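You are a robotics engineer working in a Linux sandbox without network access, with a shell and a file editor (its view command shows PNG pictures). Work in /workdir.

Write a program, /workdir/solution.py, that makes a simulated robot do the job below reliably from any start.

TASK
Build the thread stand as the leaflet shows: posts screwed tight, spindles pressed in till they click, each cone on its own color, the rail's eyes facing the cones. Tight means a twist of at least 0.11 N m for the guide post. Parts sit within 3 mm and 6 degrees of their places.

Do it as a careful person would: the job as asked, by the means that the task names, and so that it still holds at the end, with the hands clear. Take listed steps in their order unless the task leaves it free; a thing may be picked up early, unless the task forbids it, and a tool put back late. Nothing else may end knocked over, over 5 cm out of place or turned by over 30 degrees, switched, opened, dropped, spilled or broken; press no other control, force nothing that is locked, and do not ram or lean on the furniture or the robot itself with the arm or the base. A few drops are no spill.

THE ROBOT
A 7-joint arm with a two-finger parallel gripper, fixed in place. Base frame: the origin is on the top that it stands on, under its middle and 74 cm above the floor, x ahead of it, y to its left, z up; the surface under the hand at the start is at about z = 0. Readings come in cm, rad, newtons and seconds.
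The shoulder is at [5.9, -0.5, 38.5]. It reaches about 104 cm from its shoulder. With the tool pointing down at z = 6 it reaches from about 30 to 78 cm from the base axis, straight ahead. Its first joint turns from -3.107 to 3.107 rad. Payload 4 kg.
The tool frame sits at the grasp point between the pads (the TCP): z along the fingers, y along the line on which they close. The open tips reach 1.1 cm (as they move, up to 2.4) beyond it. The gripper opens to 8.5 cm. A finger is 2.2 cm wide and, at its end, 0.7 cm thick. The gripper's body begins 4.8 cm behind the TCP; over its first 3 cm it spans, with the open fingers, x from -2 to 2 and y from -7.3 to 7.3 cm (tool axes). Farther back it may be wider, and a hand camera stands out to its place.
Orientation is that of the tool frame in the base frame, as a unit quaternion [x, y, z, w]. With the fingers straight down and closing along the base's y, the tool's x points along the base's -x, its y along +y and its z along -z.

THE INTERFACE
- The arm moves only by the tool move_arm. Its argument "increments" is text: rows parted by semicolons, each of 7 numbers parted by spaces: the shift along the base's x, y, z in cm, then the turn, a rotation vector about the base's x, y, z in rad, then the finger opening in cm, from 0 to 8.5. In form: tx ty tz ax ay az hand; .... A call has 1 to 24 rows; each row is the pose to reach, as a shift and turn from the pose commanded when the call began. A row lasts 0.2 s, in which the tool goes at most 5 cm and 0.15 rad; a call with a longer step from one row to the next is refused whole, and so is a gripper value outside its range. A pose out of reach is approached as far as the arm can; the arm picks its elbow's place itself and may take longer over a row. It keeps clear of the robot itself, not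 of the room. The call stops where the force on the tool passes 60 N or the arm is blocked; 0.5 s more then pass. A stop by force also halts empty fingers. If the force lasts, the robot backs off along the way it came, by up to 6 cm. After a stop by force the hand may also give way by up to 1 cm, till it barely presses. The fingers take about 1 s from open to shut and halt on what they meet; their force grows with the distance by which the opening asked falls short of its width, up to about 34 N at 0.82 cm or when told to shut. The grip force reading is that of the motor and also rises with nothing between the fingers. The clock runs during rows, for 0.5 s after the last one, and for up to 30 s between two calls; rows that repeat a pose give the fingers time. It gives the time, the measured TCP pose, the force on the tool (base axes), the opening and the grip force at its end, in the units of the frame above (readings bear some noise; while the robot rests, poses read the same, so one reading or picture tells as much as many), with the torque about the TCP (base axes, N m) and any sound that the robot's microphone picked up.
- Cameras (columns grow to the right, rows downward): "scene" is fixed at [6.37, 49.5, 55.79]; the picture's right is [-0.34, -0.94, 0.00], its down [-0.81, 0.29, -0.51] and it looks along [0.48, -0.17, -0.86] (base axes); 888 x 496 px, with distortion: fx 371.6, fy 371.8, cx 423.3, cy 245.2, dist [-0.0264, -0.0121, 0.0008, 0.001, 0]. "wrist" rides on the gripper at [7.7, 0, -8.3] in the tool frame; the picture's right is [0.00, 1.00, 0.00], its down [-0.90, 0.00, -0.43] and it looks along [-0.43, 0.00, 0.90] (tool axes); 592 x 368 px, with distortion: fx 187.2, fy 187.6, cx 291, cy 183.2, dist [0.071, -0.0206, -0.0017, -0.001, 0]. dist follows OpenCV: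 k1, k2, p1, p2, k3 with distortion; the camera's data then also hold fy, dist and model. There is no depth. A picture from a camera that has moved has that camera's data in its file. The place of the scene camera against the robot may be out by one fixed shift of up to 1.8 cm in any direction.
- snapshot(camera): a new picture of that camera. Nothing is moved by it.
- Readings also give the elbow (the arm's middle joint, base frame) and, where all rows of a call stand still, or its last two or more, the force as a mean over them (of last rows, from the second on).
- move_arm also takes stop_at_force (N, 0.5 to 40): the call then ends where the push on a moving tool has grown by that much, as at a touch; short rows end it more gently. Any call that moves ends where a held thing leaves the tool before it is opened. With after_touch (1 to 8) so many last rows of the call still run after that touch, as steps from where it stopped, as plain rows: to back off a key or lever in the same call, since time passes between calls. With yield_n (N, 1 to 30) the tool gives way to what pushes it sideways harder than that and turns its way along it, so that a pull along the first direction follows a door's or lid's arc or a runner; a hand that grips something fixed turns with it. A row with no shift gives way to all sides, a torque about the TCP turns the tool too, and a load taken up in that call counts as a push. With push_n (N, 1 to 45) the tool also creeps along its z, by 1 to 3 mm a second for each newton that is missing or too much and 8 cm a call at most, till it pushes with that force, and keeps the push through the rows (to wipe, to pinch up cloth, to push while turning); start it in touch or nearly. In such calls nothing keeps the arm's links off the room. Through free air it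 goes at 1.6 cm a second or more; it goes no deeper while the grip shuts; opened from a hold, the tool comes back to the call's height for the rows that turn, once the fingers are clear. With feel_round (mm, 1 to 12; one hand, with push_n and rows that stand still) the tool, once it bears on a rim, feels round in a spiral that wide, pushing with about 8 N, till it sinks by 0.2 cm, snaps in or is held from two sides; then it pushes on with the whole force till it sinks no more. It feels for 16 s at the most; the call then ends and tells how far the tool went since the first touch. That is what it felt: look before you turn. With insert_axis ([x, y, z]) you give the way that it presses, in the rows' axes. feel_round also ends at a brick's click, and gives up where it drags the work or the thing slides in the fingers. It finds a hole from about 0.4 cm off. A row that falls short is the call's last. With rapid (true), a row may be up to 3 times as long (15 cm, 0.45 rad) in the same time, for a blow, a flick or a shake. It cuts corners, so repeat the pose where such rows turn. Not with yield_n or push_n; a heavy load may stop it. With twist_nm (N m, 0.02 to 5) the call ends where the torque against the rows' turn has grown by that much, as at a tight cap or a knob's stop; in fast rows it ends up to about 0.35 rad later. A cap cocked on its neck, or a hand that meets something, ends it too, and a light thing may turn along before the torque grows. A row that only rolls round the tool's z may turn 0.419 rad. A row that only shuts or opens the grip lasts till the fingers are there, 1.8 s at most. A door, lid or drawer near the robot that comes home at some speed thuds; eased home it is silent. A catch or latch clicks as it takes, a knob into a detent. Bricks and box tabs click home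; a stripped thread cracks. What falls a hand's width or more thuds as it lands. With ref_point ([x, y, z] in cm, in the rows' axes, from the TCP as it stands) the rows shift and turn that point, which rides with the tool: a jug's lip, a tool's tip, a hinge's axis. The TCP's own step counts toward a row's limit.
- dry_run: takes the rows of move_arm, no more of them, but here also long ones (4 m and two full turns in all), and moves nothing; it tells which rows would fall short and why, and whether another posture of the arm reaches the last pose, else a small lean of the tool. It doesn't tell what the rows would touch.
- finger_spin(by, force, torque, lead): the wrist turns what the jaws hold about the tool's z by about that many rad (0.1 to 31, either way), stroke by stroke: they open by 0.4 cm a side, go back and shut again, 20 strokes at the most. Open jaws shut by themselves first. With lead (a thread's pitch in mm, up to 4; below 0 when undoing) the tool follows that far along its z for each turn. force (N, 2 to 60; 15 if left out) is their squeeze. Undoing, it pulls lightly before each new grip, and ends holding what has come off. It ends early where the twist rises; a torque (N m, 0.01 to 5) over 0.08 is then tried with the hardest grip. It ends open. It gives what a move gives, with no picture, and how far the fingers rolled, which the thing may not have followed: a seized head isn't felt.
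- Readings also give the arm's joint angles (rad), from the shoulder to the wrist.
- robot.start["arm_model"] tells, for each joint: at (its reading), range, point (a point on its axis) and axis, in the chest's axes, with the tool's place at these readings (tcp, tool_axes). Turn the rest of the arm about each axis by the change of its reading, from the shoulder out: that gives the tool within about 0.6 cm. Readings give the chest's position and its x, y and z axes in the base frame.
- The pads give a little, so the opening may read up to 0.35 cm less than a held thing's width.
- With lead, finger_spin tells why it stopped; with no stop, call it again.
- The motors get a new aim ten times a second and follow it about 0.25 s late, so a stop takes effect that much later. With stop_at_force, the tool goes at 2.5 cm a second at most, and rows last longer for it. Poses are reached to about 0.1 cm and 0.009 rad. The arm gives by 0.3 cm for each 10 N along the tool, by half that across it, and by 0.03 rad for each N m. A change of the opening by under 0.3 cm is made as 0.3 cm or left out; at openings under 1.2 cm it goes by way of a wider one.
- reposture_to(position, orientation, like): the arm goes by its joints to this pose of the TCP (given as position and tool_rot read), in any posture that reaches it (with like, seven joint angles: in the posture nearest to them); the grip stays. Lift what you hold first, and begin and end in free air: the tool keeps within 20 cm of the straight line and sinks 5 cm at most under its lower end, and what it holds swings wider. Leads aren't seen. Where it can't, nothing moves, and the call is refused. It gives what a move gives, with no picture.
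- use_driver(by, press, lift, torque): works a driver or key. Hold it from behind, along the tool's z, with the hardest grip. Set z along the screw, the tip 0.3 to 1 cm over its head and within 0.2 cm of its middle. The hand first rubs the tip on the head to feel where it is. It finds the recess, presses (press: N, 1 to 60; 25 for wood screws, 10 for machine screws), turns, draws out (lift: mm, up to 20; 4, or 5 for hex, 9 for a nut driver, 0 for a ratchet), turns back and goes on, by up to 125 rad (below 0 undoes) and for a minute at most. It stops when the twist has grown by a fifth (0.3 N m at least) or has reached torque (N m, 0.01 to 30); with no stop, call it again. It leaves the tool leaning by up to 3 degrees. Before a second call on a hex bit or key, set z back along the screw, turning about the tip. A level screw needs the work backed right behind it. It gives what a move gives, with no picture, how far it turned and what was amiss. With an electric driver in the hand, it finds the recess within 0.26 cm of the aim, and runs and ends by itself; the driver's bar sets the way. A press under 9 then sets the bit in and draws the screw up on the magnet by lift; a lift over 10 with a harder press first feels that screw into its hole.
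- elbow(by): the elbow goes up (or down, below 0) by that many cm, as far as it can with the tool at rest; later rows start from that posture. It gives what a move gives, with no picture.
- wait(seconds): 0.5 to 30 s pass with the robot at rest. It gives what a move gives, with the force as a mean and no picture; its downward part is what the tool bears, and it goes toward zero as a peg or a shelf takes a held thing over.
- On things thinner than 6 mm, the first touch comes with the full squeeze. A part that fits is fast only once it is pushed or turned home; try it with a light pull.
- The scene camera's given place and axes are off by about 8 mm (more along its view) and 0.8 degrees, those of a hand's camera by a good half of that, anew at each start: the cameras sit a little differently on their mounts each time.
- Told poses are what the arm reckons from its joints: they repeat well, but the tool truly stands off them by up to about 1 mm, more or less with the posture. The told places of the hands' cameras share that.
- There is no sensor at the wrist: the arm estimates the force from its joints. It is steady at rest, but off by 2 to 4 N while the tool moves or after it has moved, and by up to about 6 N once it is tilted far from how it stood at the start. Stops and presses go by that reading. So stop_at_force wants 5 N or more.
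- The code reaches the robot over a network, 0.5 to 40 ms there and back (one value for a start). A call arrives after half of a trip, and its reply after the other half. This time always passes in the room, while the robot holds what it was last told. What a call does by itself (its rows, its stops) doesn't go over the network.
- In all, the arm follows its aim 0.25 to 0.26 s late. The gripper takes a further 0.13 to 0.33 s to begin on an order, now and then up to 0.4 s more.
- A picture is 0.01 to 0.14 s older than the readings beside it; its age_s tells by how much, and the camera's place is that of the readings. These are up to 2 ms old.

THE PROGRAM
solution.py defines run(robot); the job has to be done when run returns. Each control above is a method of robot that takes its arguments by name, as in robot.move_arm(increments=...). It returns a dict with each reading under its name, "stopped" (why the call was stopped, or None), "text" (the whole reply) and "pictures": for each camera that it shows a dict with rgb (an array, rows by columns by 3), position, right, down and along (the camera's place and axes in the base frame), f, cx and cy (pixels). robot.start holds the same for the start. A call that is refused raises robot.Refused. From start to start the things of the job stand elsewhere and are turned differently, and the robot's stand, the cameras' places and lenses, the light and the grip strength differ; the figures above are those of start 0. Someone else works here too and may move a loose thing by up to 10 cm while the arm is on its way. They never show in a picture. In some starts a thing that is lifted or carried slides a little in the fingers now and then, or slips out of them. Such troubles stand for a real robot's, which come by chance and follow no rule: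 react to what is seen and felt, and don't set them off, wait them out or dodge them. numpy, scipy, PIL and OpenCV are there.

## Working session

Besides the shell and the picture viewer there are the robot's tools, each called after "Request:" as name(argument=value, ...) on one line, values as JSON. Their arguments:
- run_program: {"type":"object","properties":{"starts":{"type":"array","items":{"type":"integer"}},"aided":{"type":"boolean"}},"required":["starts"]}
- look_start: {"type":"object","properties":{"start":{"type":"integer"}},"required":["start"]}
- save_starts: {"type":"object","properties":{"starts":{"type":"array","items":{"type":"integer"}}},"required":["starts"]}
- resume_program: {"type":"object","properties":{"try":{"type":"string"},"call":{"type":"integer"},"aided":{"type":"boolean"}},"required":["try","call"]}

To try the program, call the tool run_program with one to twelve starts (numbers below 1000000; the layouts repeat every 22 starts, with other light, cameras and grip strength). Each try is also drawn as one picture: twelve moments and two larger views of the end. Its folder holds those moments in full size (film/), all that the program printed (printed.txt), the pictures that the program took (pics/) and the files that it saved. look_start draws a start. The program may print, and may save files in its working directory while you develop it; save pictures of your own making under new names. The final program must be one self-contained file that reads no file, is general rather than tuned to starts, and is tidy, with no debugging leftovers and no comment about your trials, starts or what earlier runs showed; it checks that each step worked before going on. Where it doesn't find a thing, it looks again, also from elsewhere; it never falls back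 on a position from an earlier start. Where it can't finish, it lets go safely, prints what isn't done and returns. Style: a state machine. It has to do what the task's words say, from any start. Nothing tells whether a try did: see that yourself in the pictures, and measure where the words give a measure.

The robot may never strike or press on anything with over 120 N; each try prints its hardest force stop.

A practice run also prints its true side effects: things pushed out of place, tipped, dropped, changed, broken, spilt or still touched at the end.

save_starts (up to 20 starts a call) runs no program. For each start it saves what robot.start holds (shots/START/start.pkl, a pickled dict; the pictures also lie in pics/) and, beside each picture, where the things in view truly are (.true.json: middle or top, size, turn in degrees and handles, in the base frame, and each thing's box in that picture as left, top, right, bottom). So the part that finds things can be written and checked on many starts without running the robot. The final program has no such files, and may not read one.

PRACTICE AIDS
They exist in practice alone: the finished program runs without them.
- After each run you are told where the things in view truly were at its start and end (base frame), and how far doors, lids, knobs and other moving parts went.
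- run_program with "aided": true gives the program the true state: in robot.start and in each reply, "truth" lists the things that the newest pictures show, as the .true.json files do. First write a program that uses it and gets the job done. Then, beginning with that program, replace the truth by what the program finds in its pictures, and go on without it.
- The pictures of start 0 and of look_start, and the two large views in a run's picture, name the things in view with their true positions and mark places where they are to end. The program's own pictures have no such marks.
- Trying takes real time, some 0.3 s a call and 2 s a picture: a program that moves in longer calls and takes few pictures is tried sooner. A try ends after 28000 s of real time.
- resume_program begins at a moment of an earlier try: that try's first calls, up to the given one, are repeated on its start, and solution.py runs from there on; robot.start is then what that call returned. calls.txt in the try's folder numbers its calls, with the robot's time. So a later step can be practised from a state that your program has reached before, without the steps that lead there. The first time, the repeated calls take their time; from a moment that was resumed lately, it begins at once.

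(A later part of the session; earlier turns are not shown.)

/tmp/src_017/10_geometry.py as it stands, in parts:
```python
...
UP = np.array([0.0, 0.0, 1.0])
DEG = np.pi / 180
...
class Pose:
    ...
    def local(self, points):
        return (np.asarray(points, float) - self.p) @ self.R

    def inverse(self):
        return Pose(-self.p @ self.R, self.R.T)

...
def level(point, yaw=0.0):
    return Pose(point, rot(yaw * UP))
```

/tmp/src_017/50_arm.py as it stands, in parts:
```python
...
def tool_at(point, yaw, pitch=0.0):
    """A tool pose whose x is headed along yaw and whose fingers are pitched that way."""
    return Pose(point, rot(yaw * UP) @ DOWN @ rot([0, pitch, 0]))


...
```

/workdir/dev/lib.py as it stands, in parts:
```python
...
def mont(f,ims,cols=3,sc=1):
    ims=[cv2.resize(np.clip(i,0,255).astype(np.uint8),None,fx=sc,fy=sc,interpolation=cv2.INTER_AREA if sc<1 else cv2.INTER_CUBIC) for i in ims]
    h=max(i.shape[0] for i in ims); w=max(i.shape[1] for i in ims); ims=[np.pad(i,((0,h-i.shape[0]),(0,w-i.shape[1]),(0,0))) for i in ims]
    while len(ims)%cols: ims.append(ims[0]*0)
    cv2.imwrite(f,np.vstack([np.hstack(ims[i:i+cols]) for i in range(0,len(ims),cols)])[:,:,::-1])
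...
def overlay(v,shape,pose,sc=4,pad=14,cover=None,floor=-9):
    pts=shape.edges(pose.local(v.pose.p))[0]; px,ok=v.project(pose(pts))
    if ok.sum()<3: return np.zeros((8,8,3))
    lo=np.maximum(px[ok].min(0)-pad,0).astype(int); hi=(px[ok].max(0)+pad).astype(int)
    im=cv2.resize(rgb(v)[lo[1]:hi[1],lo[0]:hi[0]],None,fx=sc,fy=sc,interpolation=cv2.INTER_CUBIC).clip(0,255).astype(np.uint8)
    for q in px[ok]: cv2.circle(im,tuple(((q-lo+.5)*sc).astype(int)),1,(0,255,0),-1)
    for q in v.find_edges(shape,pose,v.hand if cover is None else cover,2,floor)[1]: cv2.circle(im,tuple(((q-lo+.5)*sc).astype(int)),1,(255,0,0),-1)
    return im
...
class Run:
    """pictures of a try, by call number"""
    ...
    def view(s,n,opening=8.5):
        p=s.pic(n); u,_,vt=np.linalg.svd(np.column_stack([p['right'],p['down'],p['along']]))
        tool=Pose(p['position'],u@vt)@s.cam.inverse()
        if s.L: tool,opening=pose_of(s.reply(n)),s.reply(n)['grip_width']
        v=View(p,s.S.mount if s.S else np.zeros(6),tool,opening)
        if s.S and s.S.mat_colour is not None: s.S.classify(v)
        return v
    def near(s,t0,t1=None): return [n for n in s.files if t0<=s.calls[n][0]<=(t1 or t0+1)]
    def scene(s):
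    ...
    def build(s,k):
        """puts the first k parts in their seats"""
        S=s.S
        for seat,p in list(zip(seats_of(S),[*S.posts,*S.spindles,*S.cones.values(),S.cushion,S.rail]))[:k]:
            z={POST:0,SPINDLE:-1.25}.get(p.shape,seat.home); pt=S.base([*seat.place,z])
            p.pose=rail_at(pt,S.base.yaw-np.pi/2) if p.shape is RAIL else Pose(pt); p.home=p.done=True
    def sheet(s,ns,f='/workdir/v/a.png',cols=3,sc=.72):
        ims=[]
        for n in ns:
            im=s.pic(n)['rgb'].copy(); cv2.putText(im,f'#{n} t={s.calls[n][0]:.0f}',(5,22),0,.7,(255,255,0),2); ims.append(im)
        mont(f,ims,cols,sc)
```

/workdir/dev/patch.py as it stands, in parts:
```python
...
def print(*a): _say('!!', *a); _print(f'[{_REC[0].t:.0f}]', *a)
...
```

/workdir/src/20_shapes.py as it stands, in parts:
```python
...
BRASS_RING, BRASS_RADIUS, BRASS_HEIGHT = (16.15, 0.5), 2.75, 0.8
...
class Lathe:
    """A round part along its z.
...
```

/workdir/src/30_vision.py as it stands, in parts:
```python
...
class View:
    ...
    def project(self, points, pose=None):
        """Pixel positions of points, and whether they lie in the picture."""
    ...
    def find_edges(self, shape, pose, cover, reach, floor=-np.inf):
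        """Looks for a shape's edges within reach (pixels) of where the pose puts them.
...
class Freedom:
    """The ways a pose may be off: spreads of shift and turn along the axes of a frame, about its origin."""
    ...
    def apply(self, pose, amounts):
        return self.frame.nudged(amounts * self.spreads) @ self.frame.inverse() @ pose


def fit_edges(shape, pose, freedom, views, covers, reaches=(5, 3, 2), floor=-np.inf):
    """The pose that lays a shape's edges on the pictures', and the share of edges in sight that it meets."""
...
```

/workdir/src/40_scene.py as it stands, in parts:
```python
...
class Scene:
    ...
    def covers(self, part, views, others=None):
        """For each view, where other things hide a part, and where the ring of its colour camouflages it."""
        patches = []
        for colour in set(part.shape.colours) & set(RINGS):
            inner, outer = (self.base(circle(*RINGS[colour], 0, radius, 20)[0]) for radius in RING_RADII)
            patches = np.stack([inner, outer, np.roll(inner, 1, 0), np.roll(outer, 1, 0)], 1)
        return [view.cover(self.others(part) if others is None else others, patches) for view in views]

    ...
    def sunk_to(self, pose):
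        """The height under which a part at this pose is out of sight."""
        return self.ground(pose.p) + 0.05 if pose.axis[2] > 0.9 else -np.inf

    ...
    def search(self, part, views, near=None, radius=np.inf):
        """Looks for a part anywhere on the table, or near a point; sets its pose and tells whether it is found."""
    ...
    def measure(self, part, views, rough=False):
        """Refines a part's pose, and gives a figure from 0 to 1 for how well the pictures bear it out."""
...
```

View /workdir/v/a.png

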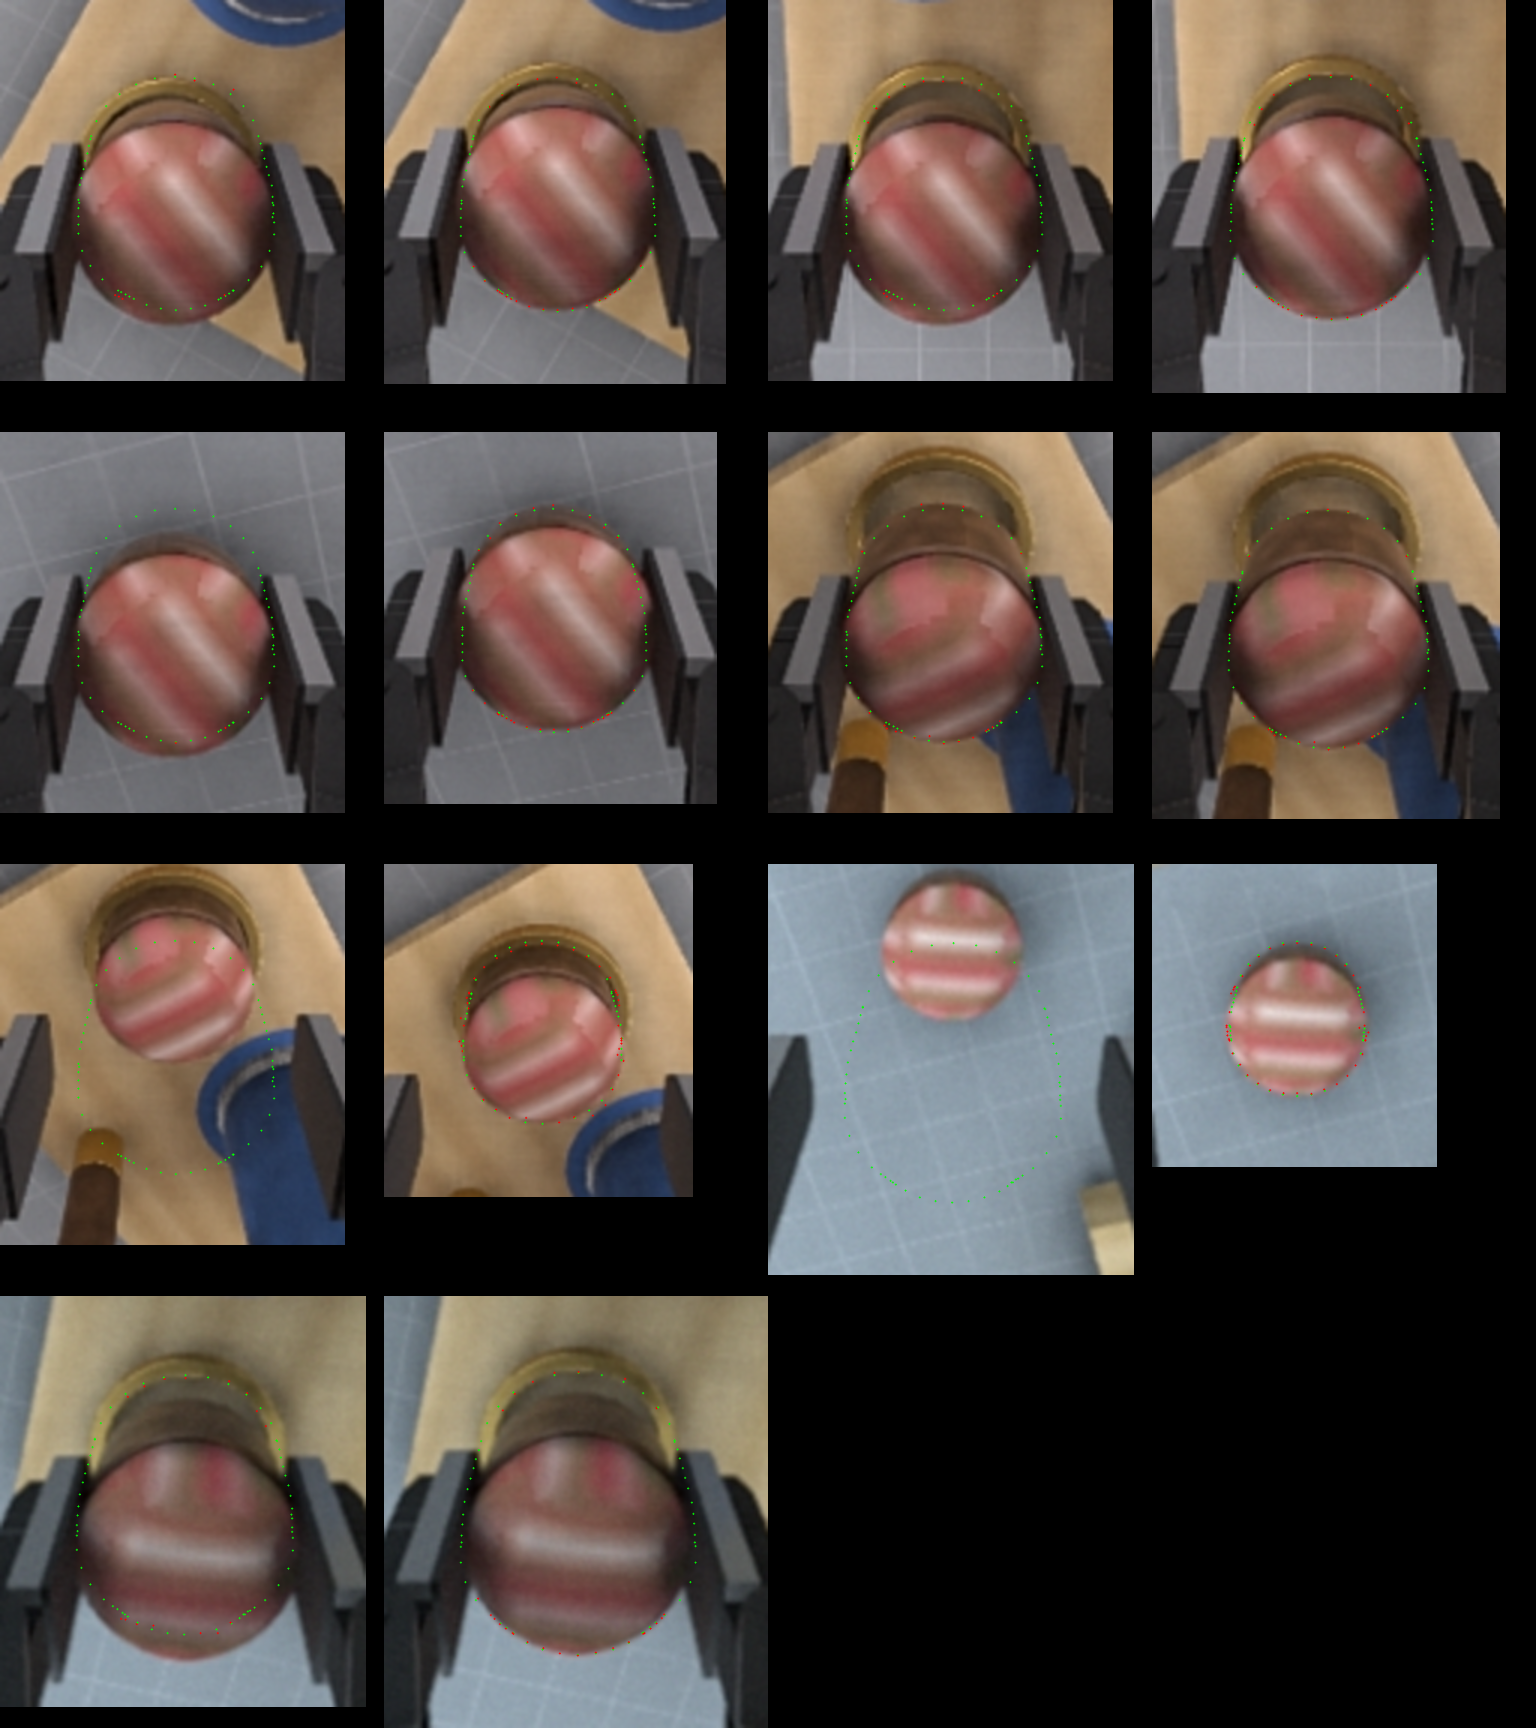

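```bash
cd /workdir; cat /tmp/p7.py; cat > /tmp/e7.py <<'E'
exec(open('/workdir/dev/lib.py').read())
for run,t0,t1 in (('017_start1',680,745),('017_start8',745,775)):
    R=Run(run); print(run,[(n,R.calls[n][0]) for n in R.near(t0,t1)])
R=Run('017_start1'); R.sheet(R.near(680,745),cols=4,sc=.6)
E
python3 /tmp/e7.py
```

```text
exec(open('/workdir/dev/lib.py').read())
th=np.array([2.7,.3, .55,2.55, 2.12,7.8, 1.75,8.4, 8.6,1.0,.68])
names='Rf hf  h0 r0  r1 h1  r2 h2  h3 rt rb'.split()
def shape(t,c):
    Rf,hf,h0,r0,r1,h1,r2,h2,h3,rt,rb=t
    return Lathe([(0,Rf,'any'),(hf,Rf,'any'),(hf,r0-.2,'any'),(h0,r0,c),(h1,r1,c),(h2,r2,c),(h3,rt,'any'),(9.4,rt,'any')],body=(h0,8.0),
      marks=[(9.4,rb,-1,0,'light'),(9.4,rt,-1,0,'vivid'),(h3+.02,rt,-1,1,'vivid'),(0,1.05,-1,0,'light'),(h0,r0,.3,-1,'vivid')])
def deriv(t,pts):
    Rf,hf,h0,r0,r1,h1,r2,h2,h3,rt,rb=t; D=np.zeros((len(pts),3,len(t)))
    for i,p in enumerate(pts):
        r=np.hypot(*p[:2]); e=p*[1,1,0]/r; h=p[2]
        if h<hf+.01:
            if r>2.6: D[i,:,0]=e; D[i,2,1]=h/hf
        elif h<h1+.01: w=(h-h0)/(h1-h0); D[i,:,3]=e*(1-w); D[i,:,4]=e*w; D[i,2,2]=1-w; D[i,2,5]=w
        elif h<h2+.01: w=(h-h1)/(h2-h1); D[i,:,4]=e*(1-w); D[i,:,6]=e*w; D[i,2,5]=1-w; D[i,2,7]=w
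        elif r<rb+.02: D[i,:,10]=e
        else: D[i,:,9]=e; D[i,2,8]=(9.4-h)/(9.4-h3)
    return D
sets=[]
def add(R,col,ns,ws,pose=None,kind='rest'):
    S=R.S; p=S.cones[col]; p.shape=shape(th,col); vs=[R.view(n,w) for n,w in zip(ns,ws)]
    if kind=='held':
        v=vs[0]; p.pose=v.tool@tool_at(6.3*UP,0,pose*DEG).inverse(); S.measure_held(p,v.tool,v); sp=[.3,.05,.3,.02,.05,0]; fr=v.tool; cov=S.covers(p,vs,[])
    else:
        if kind=='search': S.search(p,vs,vs[0].pose([0,0,24]),20)
        if pose: p.pose=Pose([*pose,S.base.p[2]])
        S.measure(p,vs); fr=level(p.middle); sp=[.3,.3,.03,.002,.002,0] if p.upright else [.3,.3,.1,.02,.02,.05]; cov=S.covers(p,vs)
    sets.append([col,vs,cov,p.pose,Freedom(fr,sp),ns])
R=Run('017_start1'); R.scene(); R.build(5)
for ns in ([145,149,153],[170,174,179],[201,205,209]): add(R,'pink',ns,[8.5,8.5,6.3],kind='search')
add(R,'pink',[192],[4.5],-42,'held'); add(R,'pink',[221],[4.5],-42,'held'); add(R,'yellow',[201,205,209,238,257],[8.5,8.5,6.3,6.3,6.3]); add(R,'blue',[170,174,179,192,209,276],[8.5,8.5,6.3,4.5,6.3,6.3])
R=Run('017_start5'); R.scene(); R.build(5)
add(R,'pink',[146],[6.3]); add(R,'yellow',[224],[6.3]); add(R,'yellow',[231],[4.5],0,'held'); add(R,'pink',[220,231,237,242],[5.8,4.5,5.8,8.5],(50.25,36.75)); add(R,'yellow',[237,242,246],[5.8,8.5,8.5],(44.65,42.5))
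R=Run('017_start2'); R.scene(); R.build(5)
add(R,'pink',[144,153,157,161],[6.3,8.5,8.5,6.3]); add(R,'pink',[168],[4.5],0,'held'); add(R,'pink',[174,185,193,196],[5.8,4.5,4.5,5.8],(58.05,29.75)); add(R,'blue',[144,161,178],[6.3]*3)
for it in range(6):
    A=[];b=[];ims=[]
    for k,st in enumerate(sets):
        col,vs,cov,pose,fr,ns=st; sh=shape(th,col); pose,met=fit_edges(sh,pose,fr,vs,cov,(5,3,2)); st[3]=pose
        for v,c in zip(vs,cov):
            pts,px,nr,_=v.find_edges(sh,pose,c,3)
            if len(pts)<5: continue
            f=lambda P:((v.project(P)[0]-px)*nr).sum(-1); m=f(pose(pts)); D=deriv(th,pts); J=np.zeros((len(pts),len(th)+6*len(sets)))
            for j in range(len(th)): J[:,j]=(f(pose(pts+.01*D[:,:,j]))-m)/.01
            for j in range(6): J[:,len(th)+6*k+j]=(f(fr.apply(pose,.01*np.eye(6)[j])(pts))-m)/.01
            w=1/np.sqrt(1+(m/.6)**2); A.append(J*w[:,None]); b.append(m*w)
        if it==5: print(ns,col,f'{met:.2f}',end='; '); ims.append(overlay(vs[-1],sh,pose,3,8,cov[-1]))
    A=np.vstack(A); b=np.concatenate(b); x=np.linalg.solve(A.T@A+np.diag([20]*len(th)+[.3]*6*len(sets)),-A.T@b); th=th+x[:len(th)]; print(dict(zip(names,np.round(th,2).tolist())),np.sqrt((b**2).mean()))
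mont('/workdir/v/a.png',ims,6)
017_start1 [(289, 681.4), (293, 689.3), (300, 700.4), (303, 702.6), (339, 708.7), (348, 716.9), (352, 721.2), (356, 727.5), (363, 736.7), (368, 742.5)]
017_start8 [(361, 747.4), (365, 756.6), (372, 766.8), (378, 773.4)]
```

View /workdir/v/a.png

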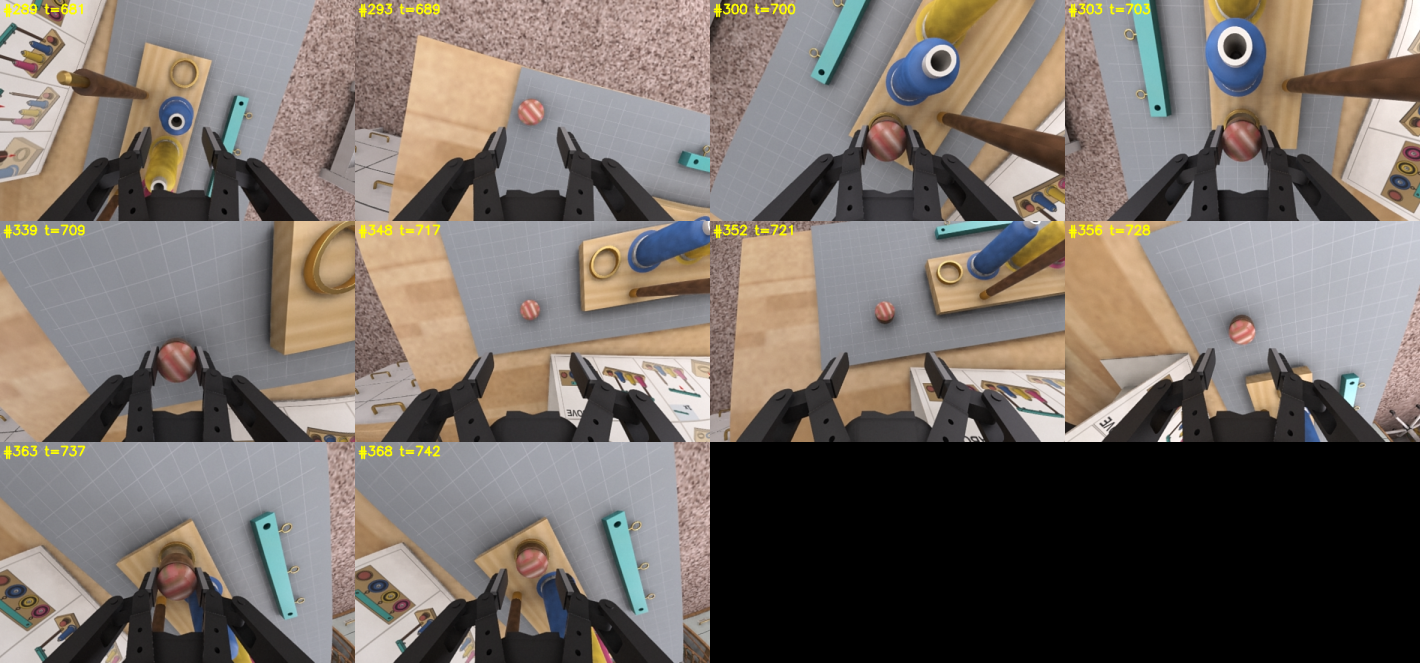

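```bash
cd /workdir; cat > /tmp/e8.py <<'E'
exec(open('/workdir/dev/lib.py').read())
import builtins
H=[2.6,3.15,3.6,3.95,4.1]
th=np.array([2.19,2.0,2.12, 2.1,1.85,1.45,.85,.3]); names='Rb hb rd  a b c d e'.split()
def shape(t):
    Rb,hb,rd=t[:3]
    return Lathe([(0,Rb,'brown'),(hb,Rb,'shaded'),(hb,rd,'red'),*[(h,r,'red') for h,r in zip(H,t[3:])]],body=(0,3.2),marks=[(hb+.01,rd,1,-.5,'red')])
def deriv(t,pts):
    D=np.zeros((len(pts),3,len(t))); hs=[t[1],*H]
    for i,p in enumerate(pts):
        r=np.hypot(*p[:2]); e=p*[1,1,0]/r; h=p[2]
        if h<t[1]+.005 and r>t[0]-.005: D[i,:,0]=e; D[i,2,1]=h/t[1]
        else:
            for j in range(6): D[i,:,2+j]=e*np.interp(h,hs,np.eye(6)[j])
            D[i,2,1]=np.interp(h,hs,np.eye(6)[0])
    return D
sets=[]
def add(R,ns,ws,pitch=None,pose=None):
    S=R.S; p=S.cushion; vs=[R.view(n,w) for n,w in zip(ns,ws)]
    if pitch is not None:
        v=vs[0]; p.pose=v.tool@tool_at(3.25*UP,0,pitch*DEG).inverse(); sp=[.1,.05,.05,.002,.005,0]; fr=v.tool; cov=S.covers(p,vs,[])
    else:
        if pose=='search': S.search(p,vs,vs[0].pose([0,0,24]),20)
        elif pose: p.pose=Pose(S.base([*BRASS_RING,0]))
        S.measure(p,vs); fr=level(p.middle); sp=[.3,.3,.03,.002,.002,0] if p.upright else [.3,.3,.05,.02,.02,.1]; cov=S.covers(p,vs)
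    sets.append([vs,cov,p.pose,Freedom(fr,sp),ns,p.pose,S.sunk_to(p.pose)+(.8 if pose==1 else 0)])
R=Run('017_start1'); R.scene(); R.build(8)
add(R,[293],[6.2]); add(R,[348,352,356],[8.5,8.5,6.2],pose='search'); add(R,[300],[4.3],20); add(R,[303],[4.3],20); add(R,[339],[4.3],20); add(R,[363],[4.3],0); add(R,[368],[5.6],pose=1)
R=Run('017_start8'); R.scene(); R.build(8)
add(R,[365],[6.2]); add(R,[372],[4.3],10); add(R,[378],[5.6],pose=1)
R=Run('017_start2'); R.scene(); add(R,[n for n in R.files if 'wrist' in R.files[n]][:6]+[157],[8.5]*7)
for it in range(7):
    A=[];b=[];ims=[]
    for k,st in enumerate(sets):
        vs,cov,pose,fr,ns,nom,floor=st; sh=shape(th); pose,met=fit_edges(sh,nom,fr,vs,cov,(8,5,3,2),floor); st[2]=pose
        for v,c in zip(vs,cov):
            pts,px,nr,_=v.find_edges(sh,pose,c,3,floor)
            if len(pts)<5: continue
            f=lambda P:((v.project(P)[0]-px)*nr).sum(-1); m=f(pose(pts)); D=deriv(th,pts); J=np.zeros((len(pts),len(th)+6*len(sets)))
            for j in range(len(th)): J[:,j]=(f(pose(pts+.01*D[:,:,j]))-m)/.01
            for j in range(6): J[:,len(th)+6*k+j]=(f(fr.apply(pose,.01*np.eye(6)[j])(pts))-m)/.01
            w=1/np.sqrt(1+(m/.6)**2); A.append(J*w[:,None]); b.append(m*w)
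        if it==6: print(ns,f'{met:.2f}',fr.frame.local(pose.p)-fr.frame.local(nom.p)); ims.append(overlay(vs[-1],sh,pose,4,14,cov[-1],floor))
    A=np.vstack(A); b=np.concatenate(b); x=np.linalg.solve(A.T@A+np.diag([20]*len(th)+[3]*6*len(sets)),-A.T@b); th=th+x[:len(th)]; th[2]=min(th[2],th[0]-.02); print(dict(zip(names,np.round(th,2).tolist())),np.sqrt((b**2).mean()))
mont('/workdir/v/a.png',ims,4)
E
OMP_NUM_THREADS=1 python3 /tmp/e8.py
```

```text
{'Rb': 2.19, 'hb': 2.04, 'rd': 2.11, 'a': 2.15, 'b': 1.89, 'c': 1.48, 'd': 0.93, 'e': 0.3} 0.3779203730049466
{'Rb': 2.2, 'hb': 2.03, 'rd': 2.08, 'a': 2.17, 'b': 1.92, 'c': 1.5, 'd': 1.01, 'e': 0.3} 0.3621764969201658
{'Rb': 2.2, 'hb': 2.01, 'rd': 2.05, 'a': 2.18, 'b': 1.94, 'c': 1.52, 'd': 1.08, 'e': 0.3} 0.3500906839875063
{'Rb': 2.2, 'hb': 2.0, 'rd': 2.02, 'a': 2.18, 'b': 1.97, 'c': 1.55, 'd': 1.12, 'e': 0.3} 0.3440404644000035
{'Rb': 2.2, 'hb': 1.97, 'rd': 1.96, 'a': 2.18, 'b': 1.99, 'c': 1.58, 'd': 1.15, 'e': 0.3} 0.3409136891147701
{'Rb': 2.2, 'hb': 1.98, 'rd': 1.94, 'a': 2.17, 'b': 2.01, 'c': 1.61, 'd': 1.18, 'e': 0.3} 0.32999275594347854
[293] 0.67 [ 0.001  0.014 -0.018]
[348, 352, 356] 0.87 [-0.018  0.022  0.015]
[300] 0.60 [ 0.261 -0.06   0.002]
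[303] 0.54 [ 0.216 -0.057  0.026]
[339] 0.69 [ 0.225 -0.067  0.022]
[363] 0.60 [ 0.121 -0.035 -0.012]
[368] 0.62 [-0.011  0.032  0.007]
[365] 0.83 [ 0.021 -0.048  0.013]
[372] 0.72 [-0.158  0.048 -0.136]
[378] 0.80 [ 0.069 -0.031  0.016]
[6, 10, 14, 19, 23, 27, 157] 0.90 [ 0.024 -0.012 -0.026]
{'Rb': 2.19, 'hb': 1.98, 'rd': 1.93, 'a': 2.16, 'b': 2.03, 'c': 1.63, 'd': 1.2, 'e': 0.3} 0.3129781920778693
```

View /workdir/v/a.png

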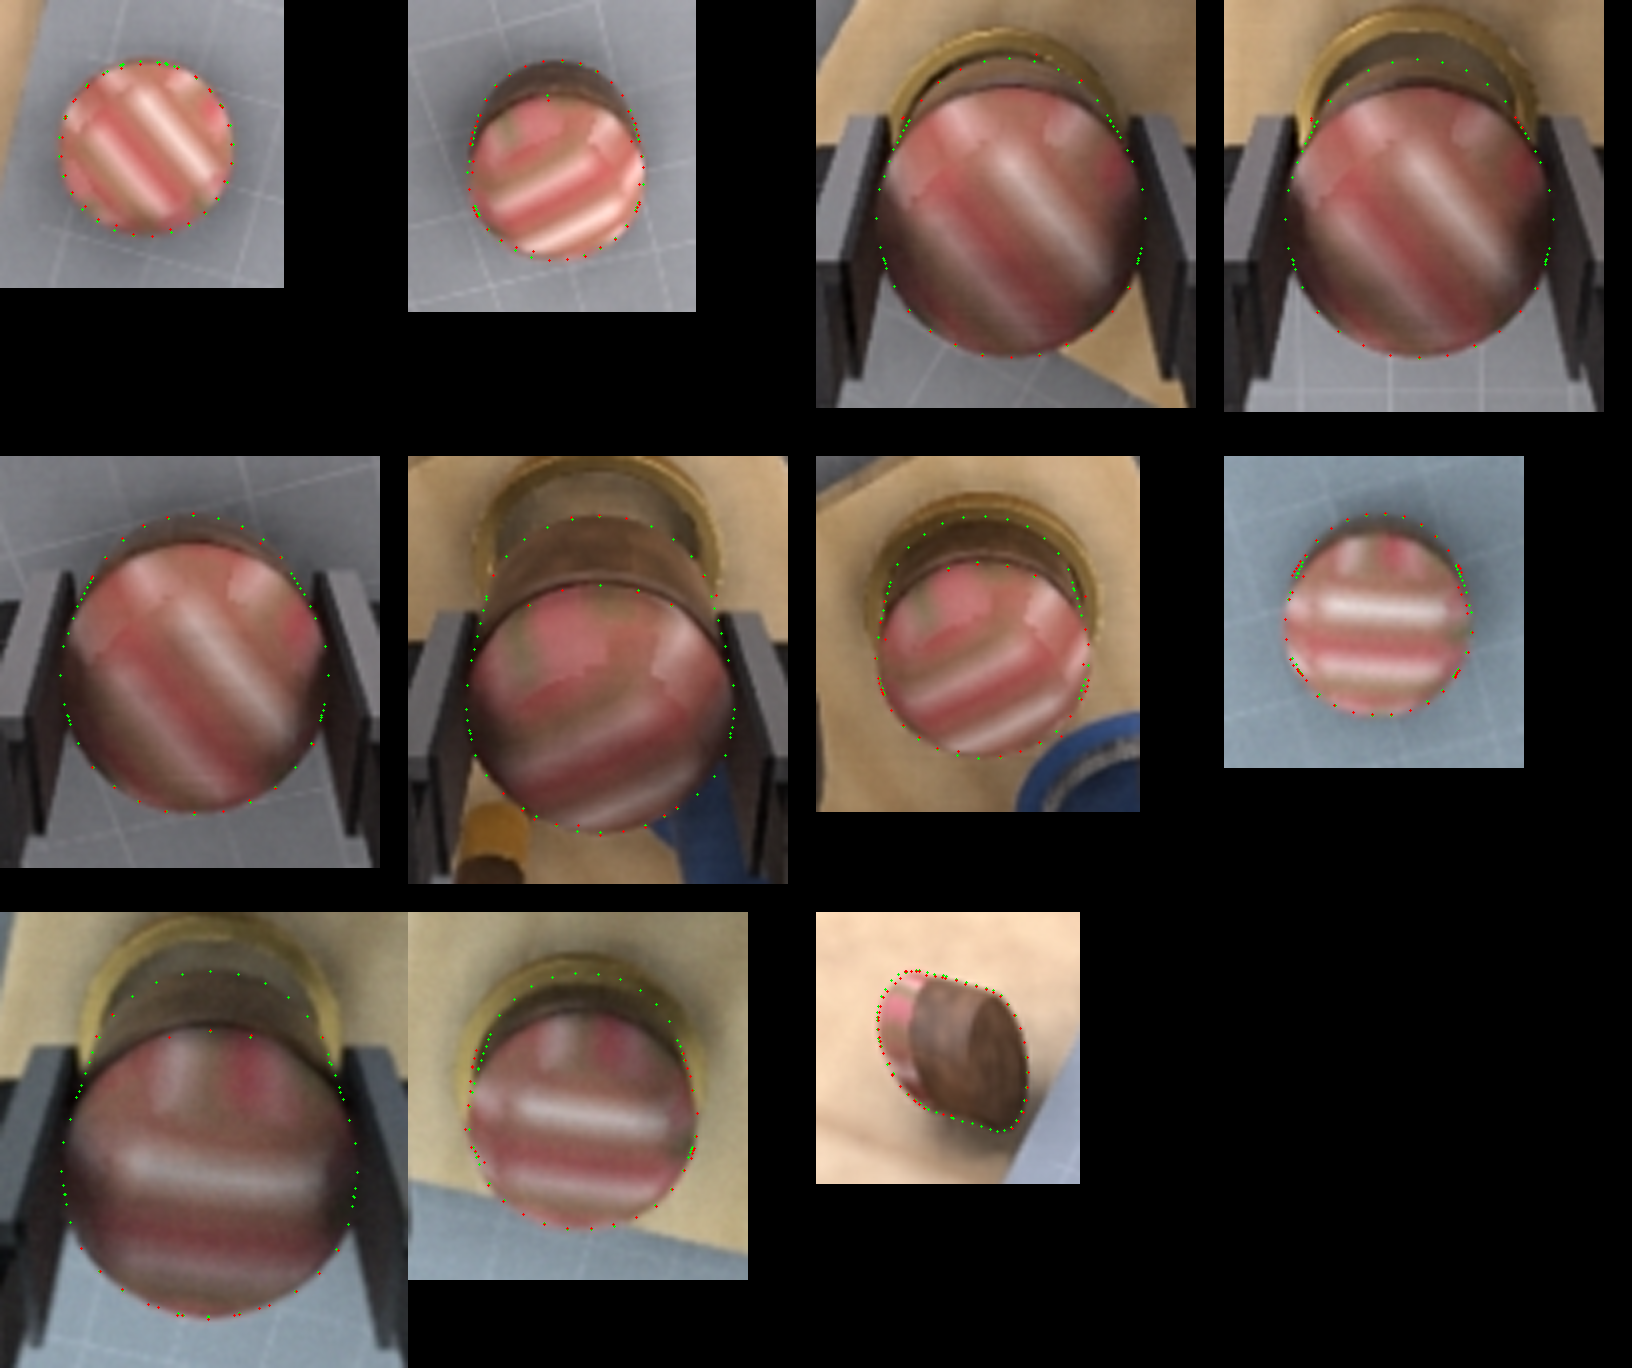

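```bash
cd /workdir; sed -i 's/^H=.*/H=[3.15,3.55,3.85,4.02,4.1]/; s/th=np.array(\[2.19,2.0,2.12, 2.1,1.85,1.45,.85,.3\])/th=np.array([2.19,2.65,2.12, 2.0,1.68,1.25,.75,.3])/' /tmp/e8.py; OMP_NUM_THREADS=1 python3 /tmp/e8.py
```

```text
{'Rb': 2.17, 'hb': 2.74, 'rd': 2.11, 'a': 2.03, 'b': 1.71, 'c': 1.33, 'd': 0.75, 'e': 0.3} 0.34397898213486733
{'Rb': 2.16, 'hb': 2.8, 'rd': 2.11, 'a': 2.05, 'b': 1.72, 'c': 1.34, 'd': 0.75, 'e': 0.3} 0.33256754147290074
{'Rb': 2.16, 'hb': 2.84, 'rd': 2.11, 'a': 2.06, 'b': 1.72, 'c': 1.35, 'd': 0.75, 'e': 0.3} 0.3282225981894583
{'Rb': 2.15, 'hb': 2.86, 'rd': 2.11, 'a': 2.07, 'b': 1.73, 'c': 1.35, 'd': 0.75, 'e': 0.3} 0.32477708083415474
{'Rb': 2.15, 'hb': 2.88, 'rd': 2.11, 'a': 2.07, 'b': 1.74, 'c': 1.36, 'd': 0.75, 'e': 0.3} 0.32310966547370973
{'Rb': 2.15, 'hb': 2.89, 'rd': 2.1, 'a': 2.07, 'b': 1.74, 'c': 1.36, 'd': 0.75, 'e': 0.3} 0.3236018393429603
[293] 0.69 [ 0.027  0.059 -0.016]
[348, 352, 356] 0.77 [-0.018  0.039 -0.03 ]
[300] 0.65 [ 0.304 -0.065  0.039]
[303] 0.61 [ 0.295 -0.06   0.042]
[339] 0.74 [ 0.279 -0.079  0.054]
[363] 0.33 [ 0.171 -0.012  0.006]
[368] 0.64 [-0.037  0.169  0.011]
[365] 0.68 [ 0.057 -0.022  0.   ]
[372] 0.57 [-0.11   0.042 -0.093]
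[378] 0.81 [ 0.138 -0.061  0.013]
[6, 10, 14, 19, 23, 27, 157] 0.84 [ 0.056 -0.017 -0.   ]
{'Rb': 2.15, 'hb': 2.89, 'rd': 2.1, 'a': 2.08, 'b': 1.74, 'c': 1.37, 'd': 0.75, 'e': 0.3} 0.32243808543498115
```

View /workdir/v/a.png

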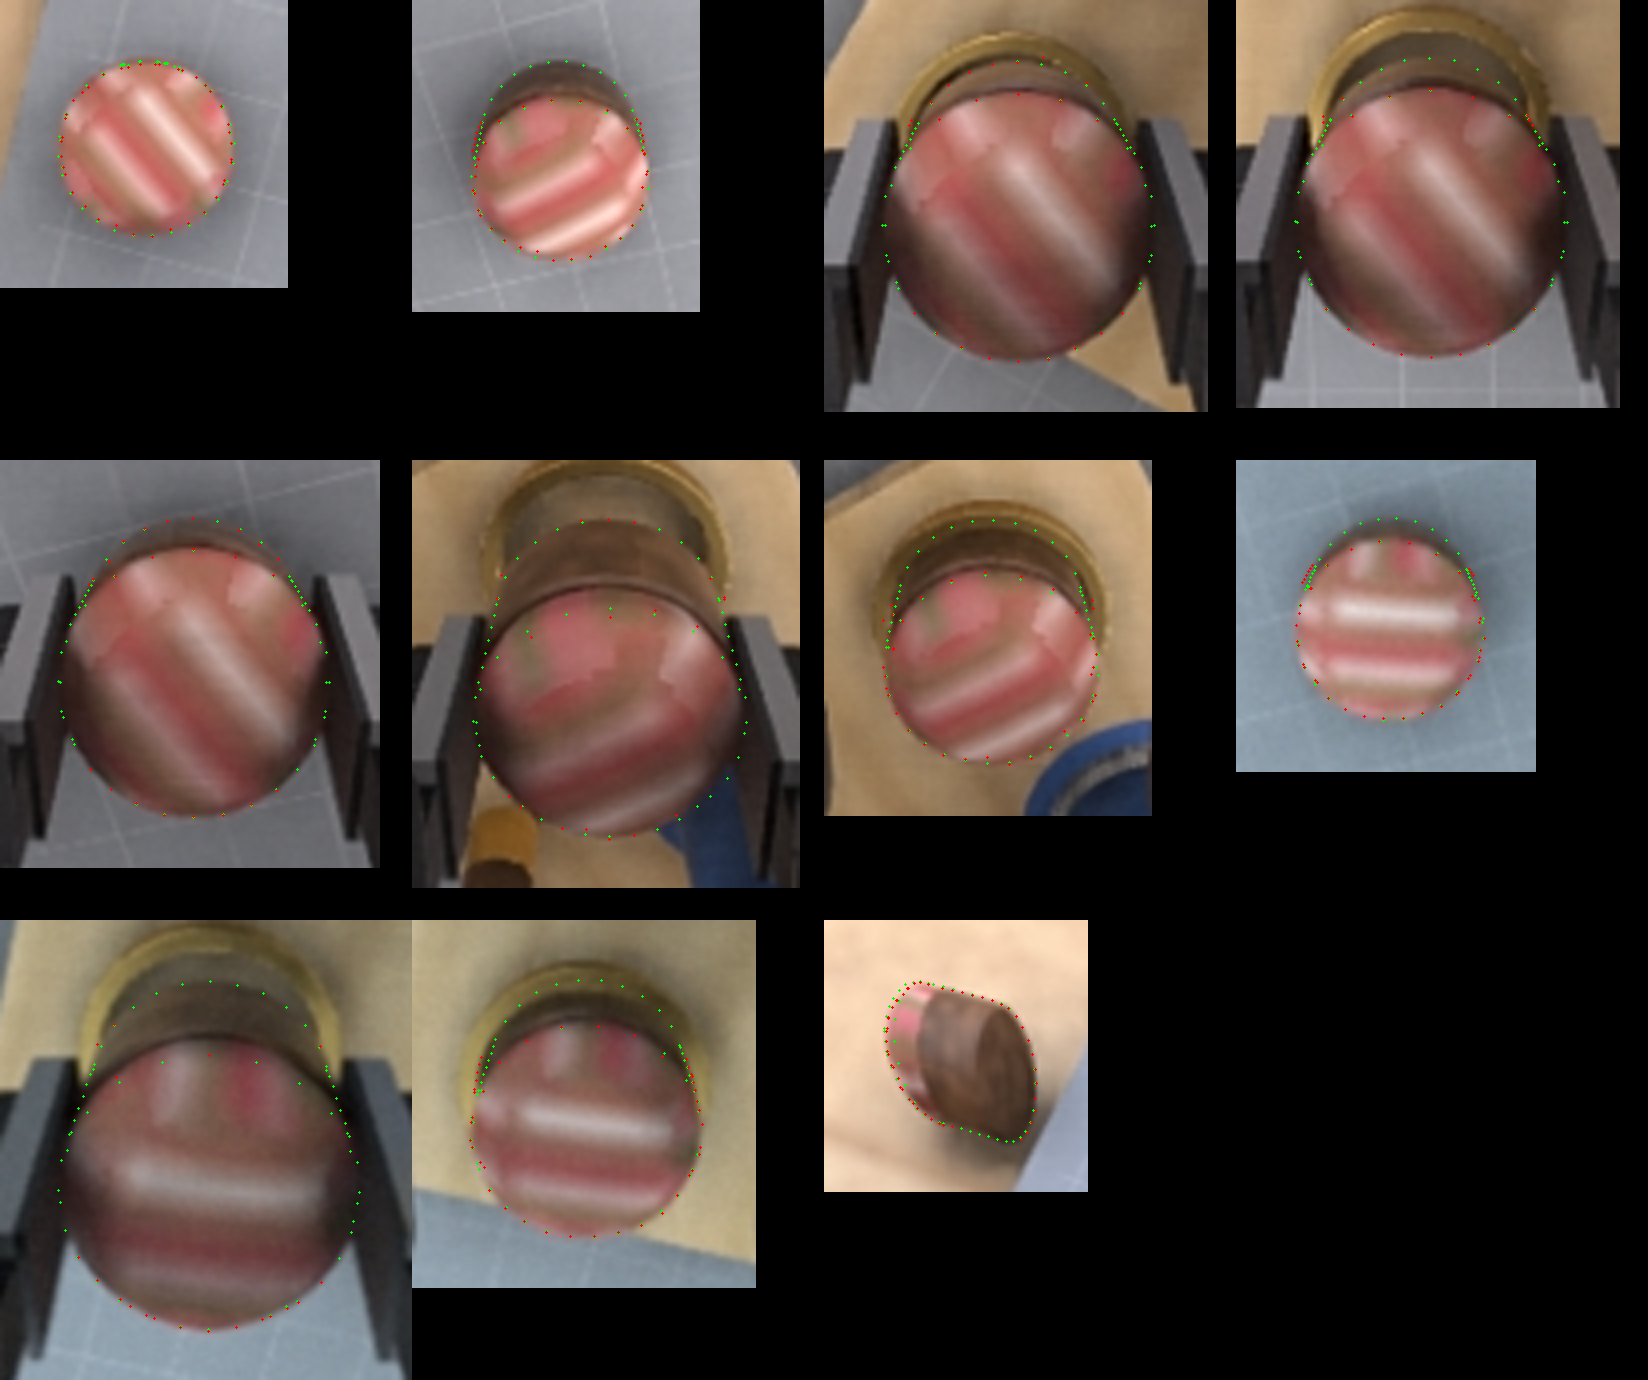

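```bash
cd /workdir; python3 - <<'E'
s=open('/tmp/e8.py').read()
s=s.replace("H=[3.15,3.55,3.85,4.02,4.1]","H=[2.7,3.15,3.6,3.95,4.1]").replace("np.array([2.19,2.65,2.12, 2.0,1.68,1.25,.75,.3])","np.array([2.19,2.25,2.14, 2.14,2.03,1.63,1.15,.3])").replace("1,-.5,'red')","1,-.5,'light')")
open('/tmp/e8.py','w').write(s)
E
OMP_NUM_THREADS=1 python3 /tmp/e8.py
```

```text
{'Rb': 2.18, 'hb': 2.25, 'rd': 2.08, 'a': 2.14, 'b': 2.04, 'c': 1.65, 'd': 1.22, 'e': 0.3} 0.34982265629641873
{'Rb': 2.18, 'hb': 2.18, 'rd': 2.02, 'a': 2.13, 'b': 2.05, 'c': 1.67, 'd': 1.23, 'e': 0.3} 0.32941167528131104
{'Rb': 2.18, 'hb': 2.15, 'rd': 1.98, 'a': 2.13, 'b': 2.06, 'c': 1.68, 'd': 1.23, 'e': 0.3} 0.3138315419524408
{'Rb': 2.18, 'hb': 2.07, 'rd': 1.93, 'a': 2.12, 'b': 2.06, 'c': 1.69, 'd': 1.24, 'e': 0.3} 0.3096558486814491
{'Rb': 2.18, 'hb': 2.03, 'rd': 1.9, 'a': 2.12, 'b': 2.06, 'c': 1.69, 'd': 1.24, 'e': 0.3} 0.3070321400729387
{'Rb': 2.19, 'hb': 2.02, 'rd': 1.9, 'a': 2.12, 'b': 2.06, 'c': 1.7, 'd': 1.23, 'e': 0.3} 0.30713584493214274
[293] 0.67 [ 0.013  0.033 -0.013]
[348, 352, 356] 0.85 [-0.015  0.016 -0.016]
[300] 0.46 [ 0.306 -0.057  0.026]
[303] 0.56 [ 0.261 -0.069  0.051]
[339] 0.67 [ 0.234 -0.073  0.067]
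[363] 0.59 [ 0.149 -0.031  0.025]
[368] 0.65 [-0.011  0.1    0.003]
[365] 0.85 [ 0.057 -0.017  0.007]
[372] 0.72 [-0.1    0.044 -0.101]
[378] 0.75 [ 0.132 -0.043  0.02 ]
[6, 10, 14, 19, 23, 27, 157] 0.89 [ 0.062 -0.019 -0.05 ]
{'Rb': 2.19, 'hb': 2.03, 'rd': 1.89, 'a': 2.12, 'b': 2.06, 'c': 1.7, 'd': 1.23, 'e': 0.3} 0.3067148034420055
```

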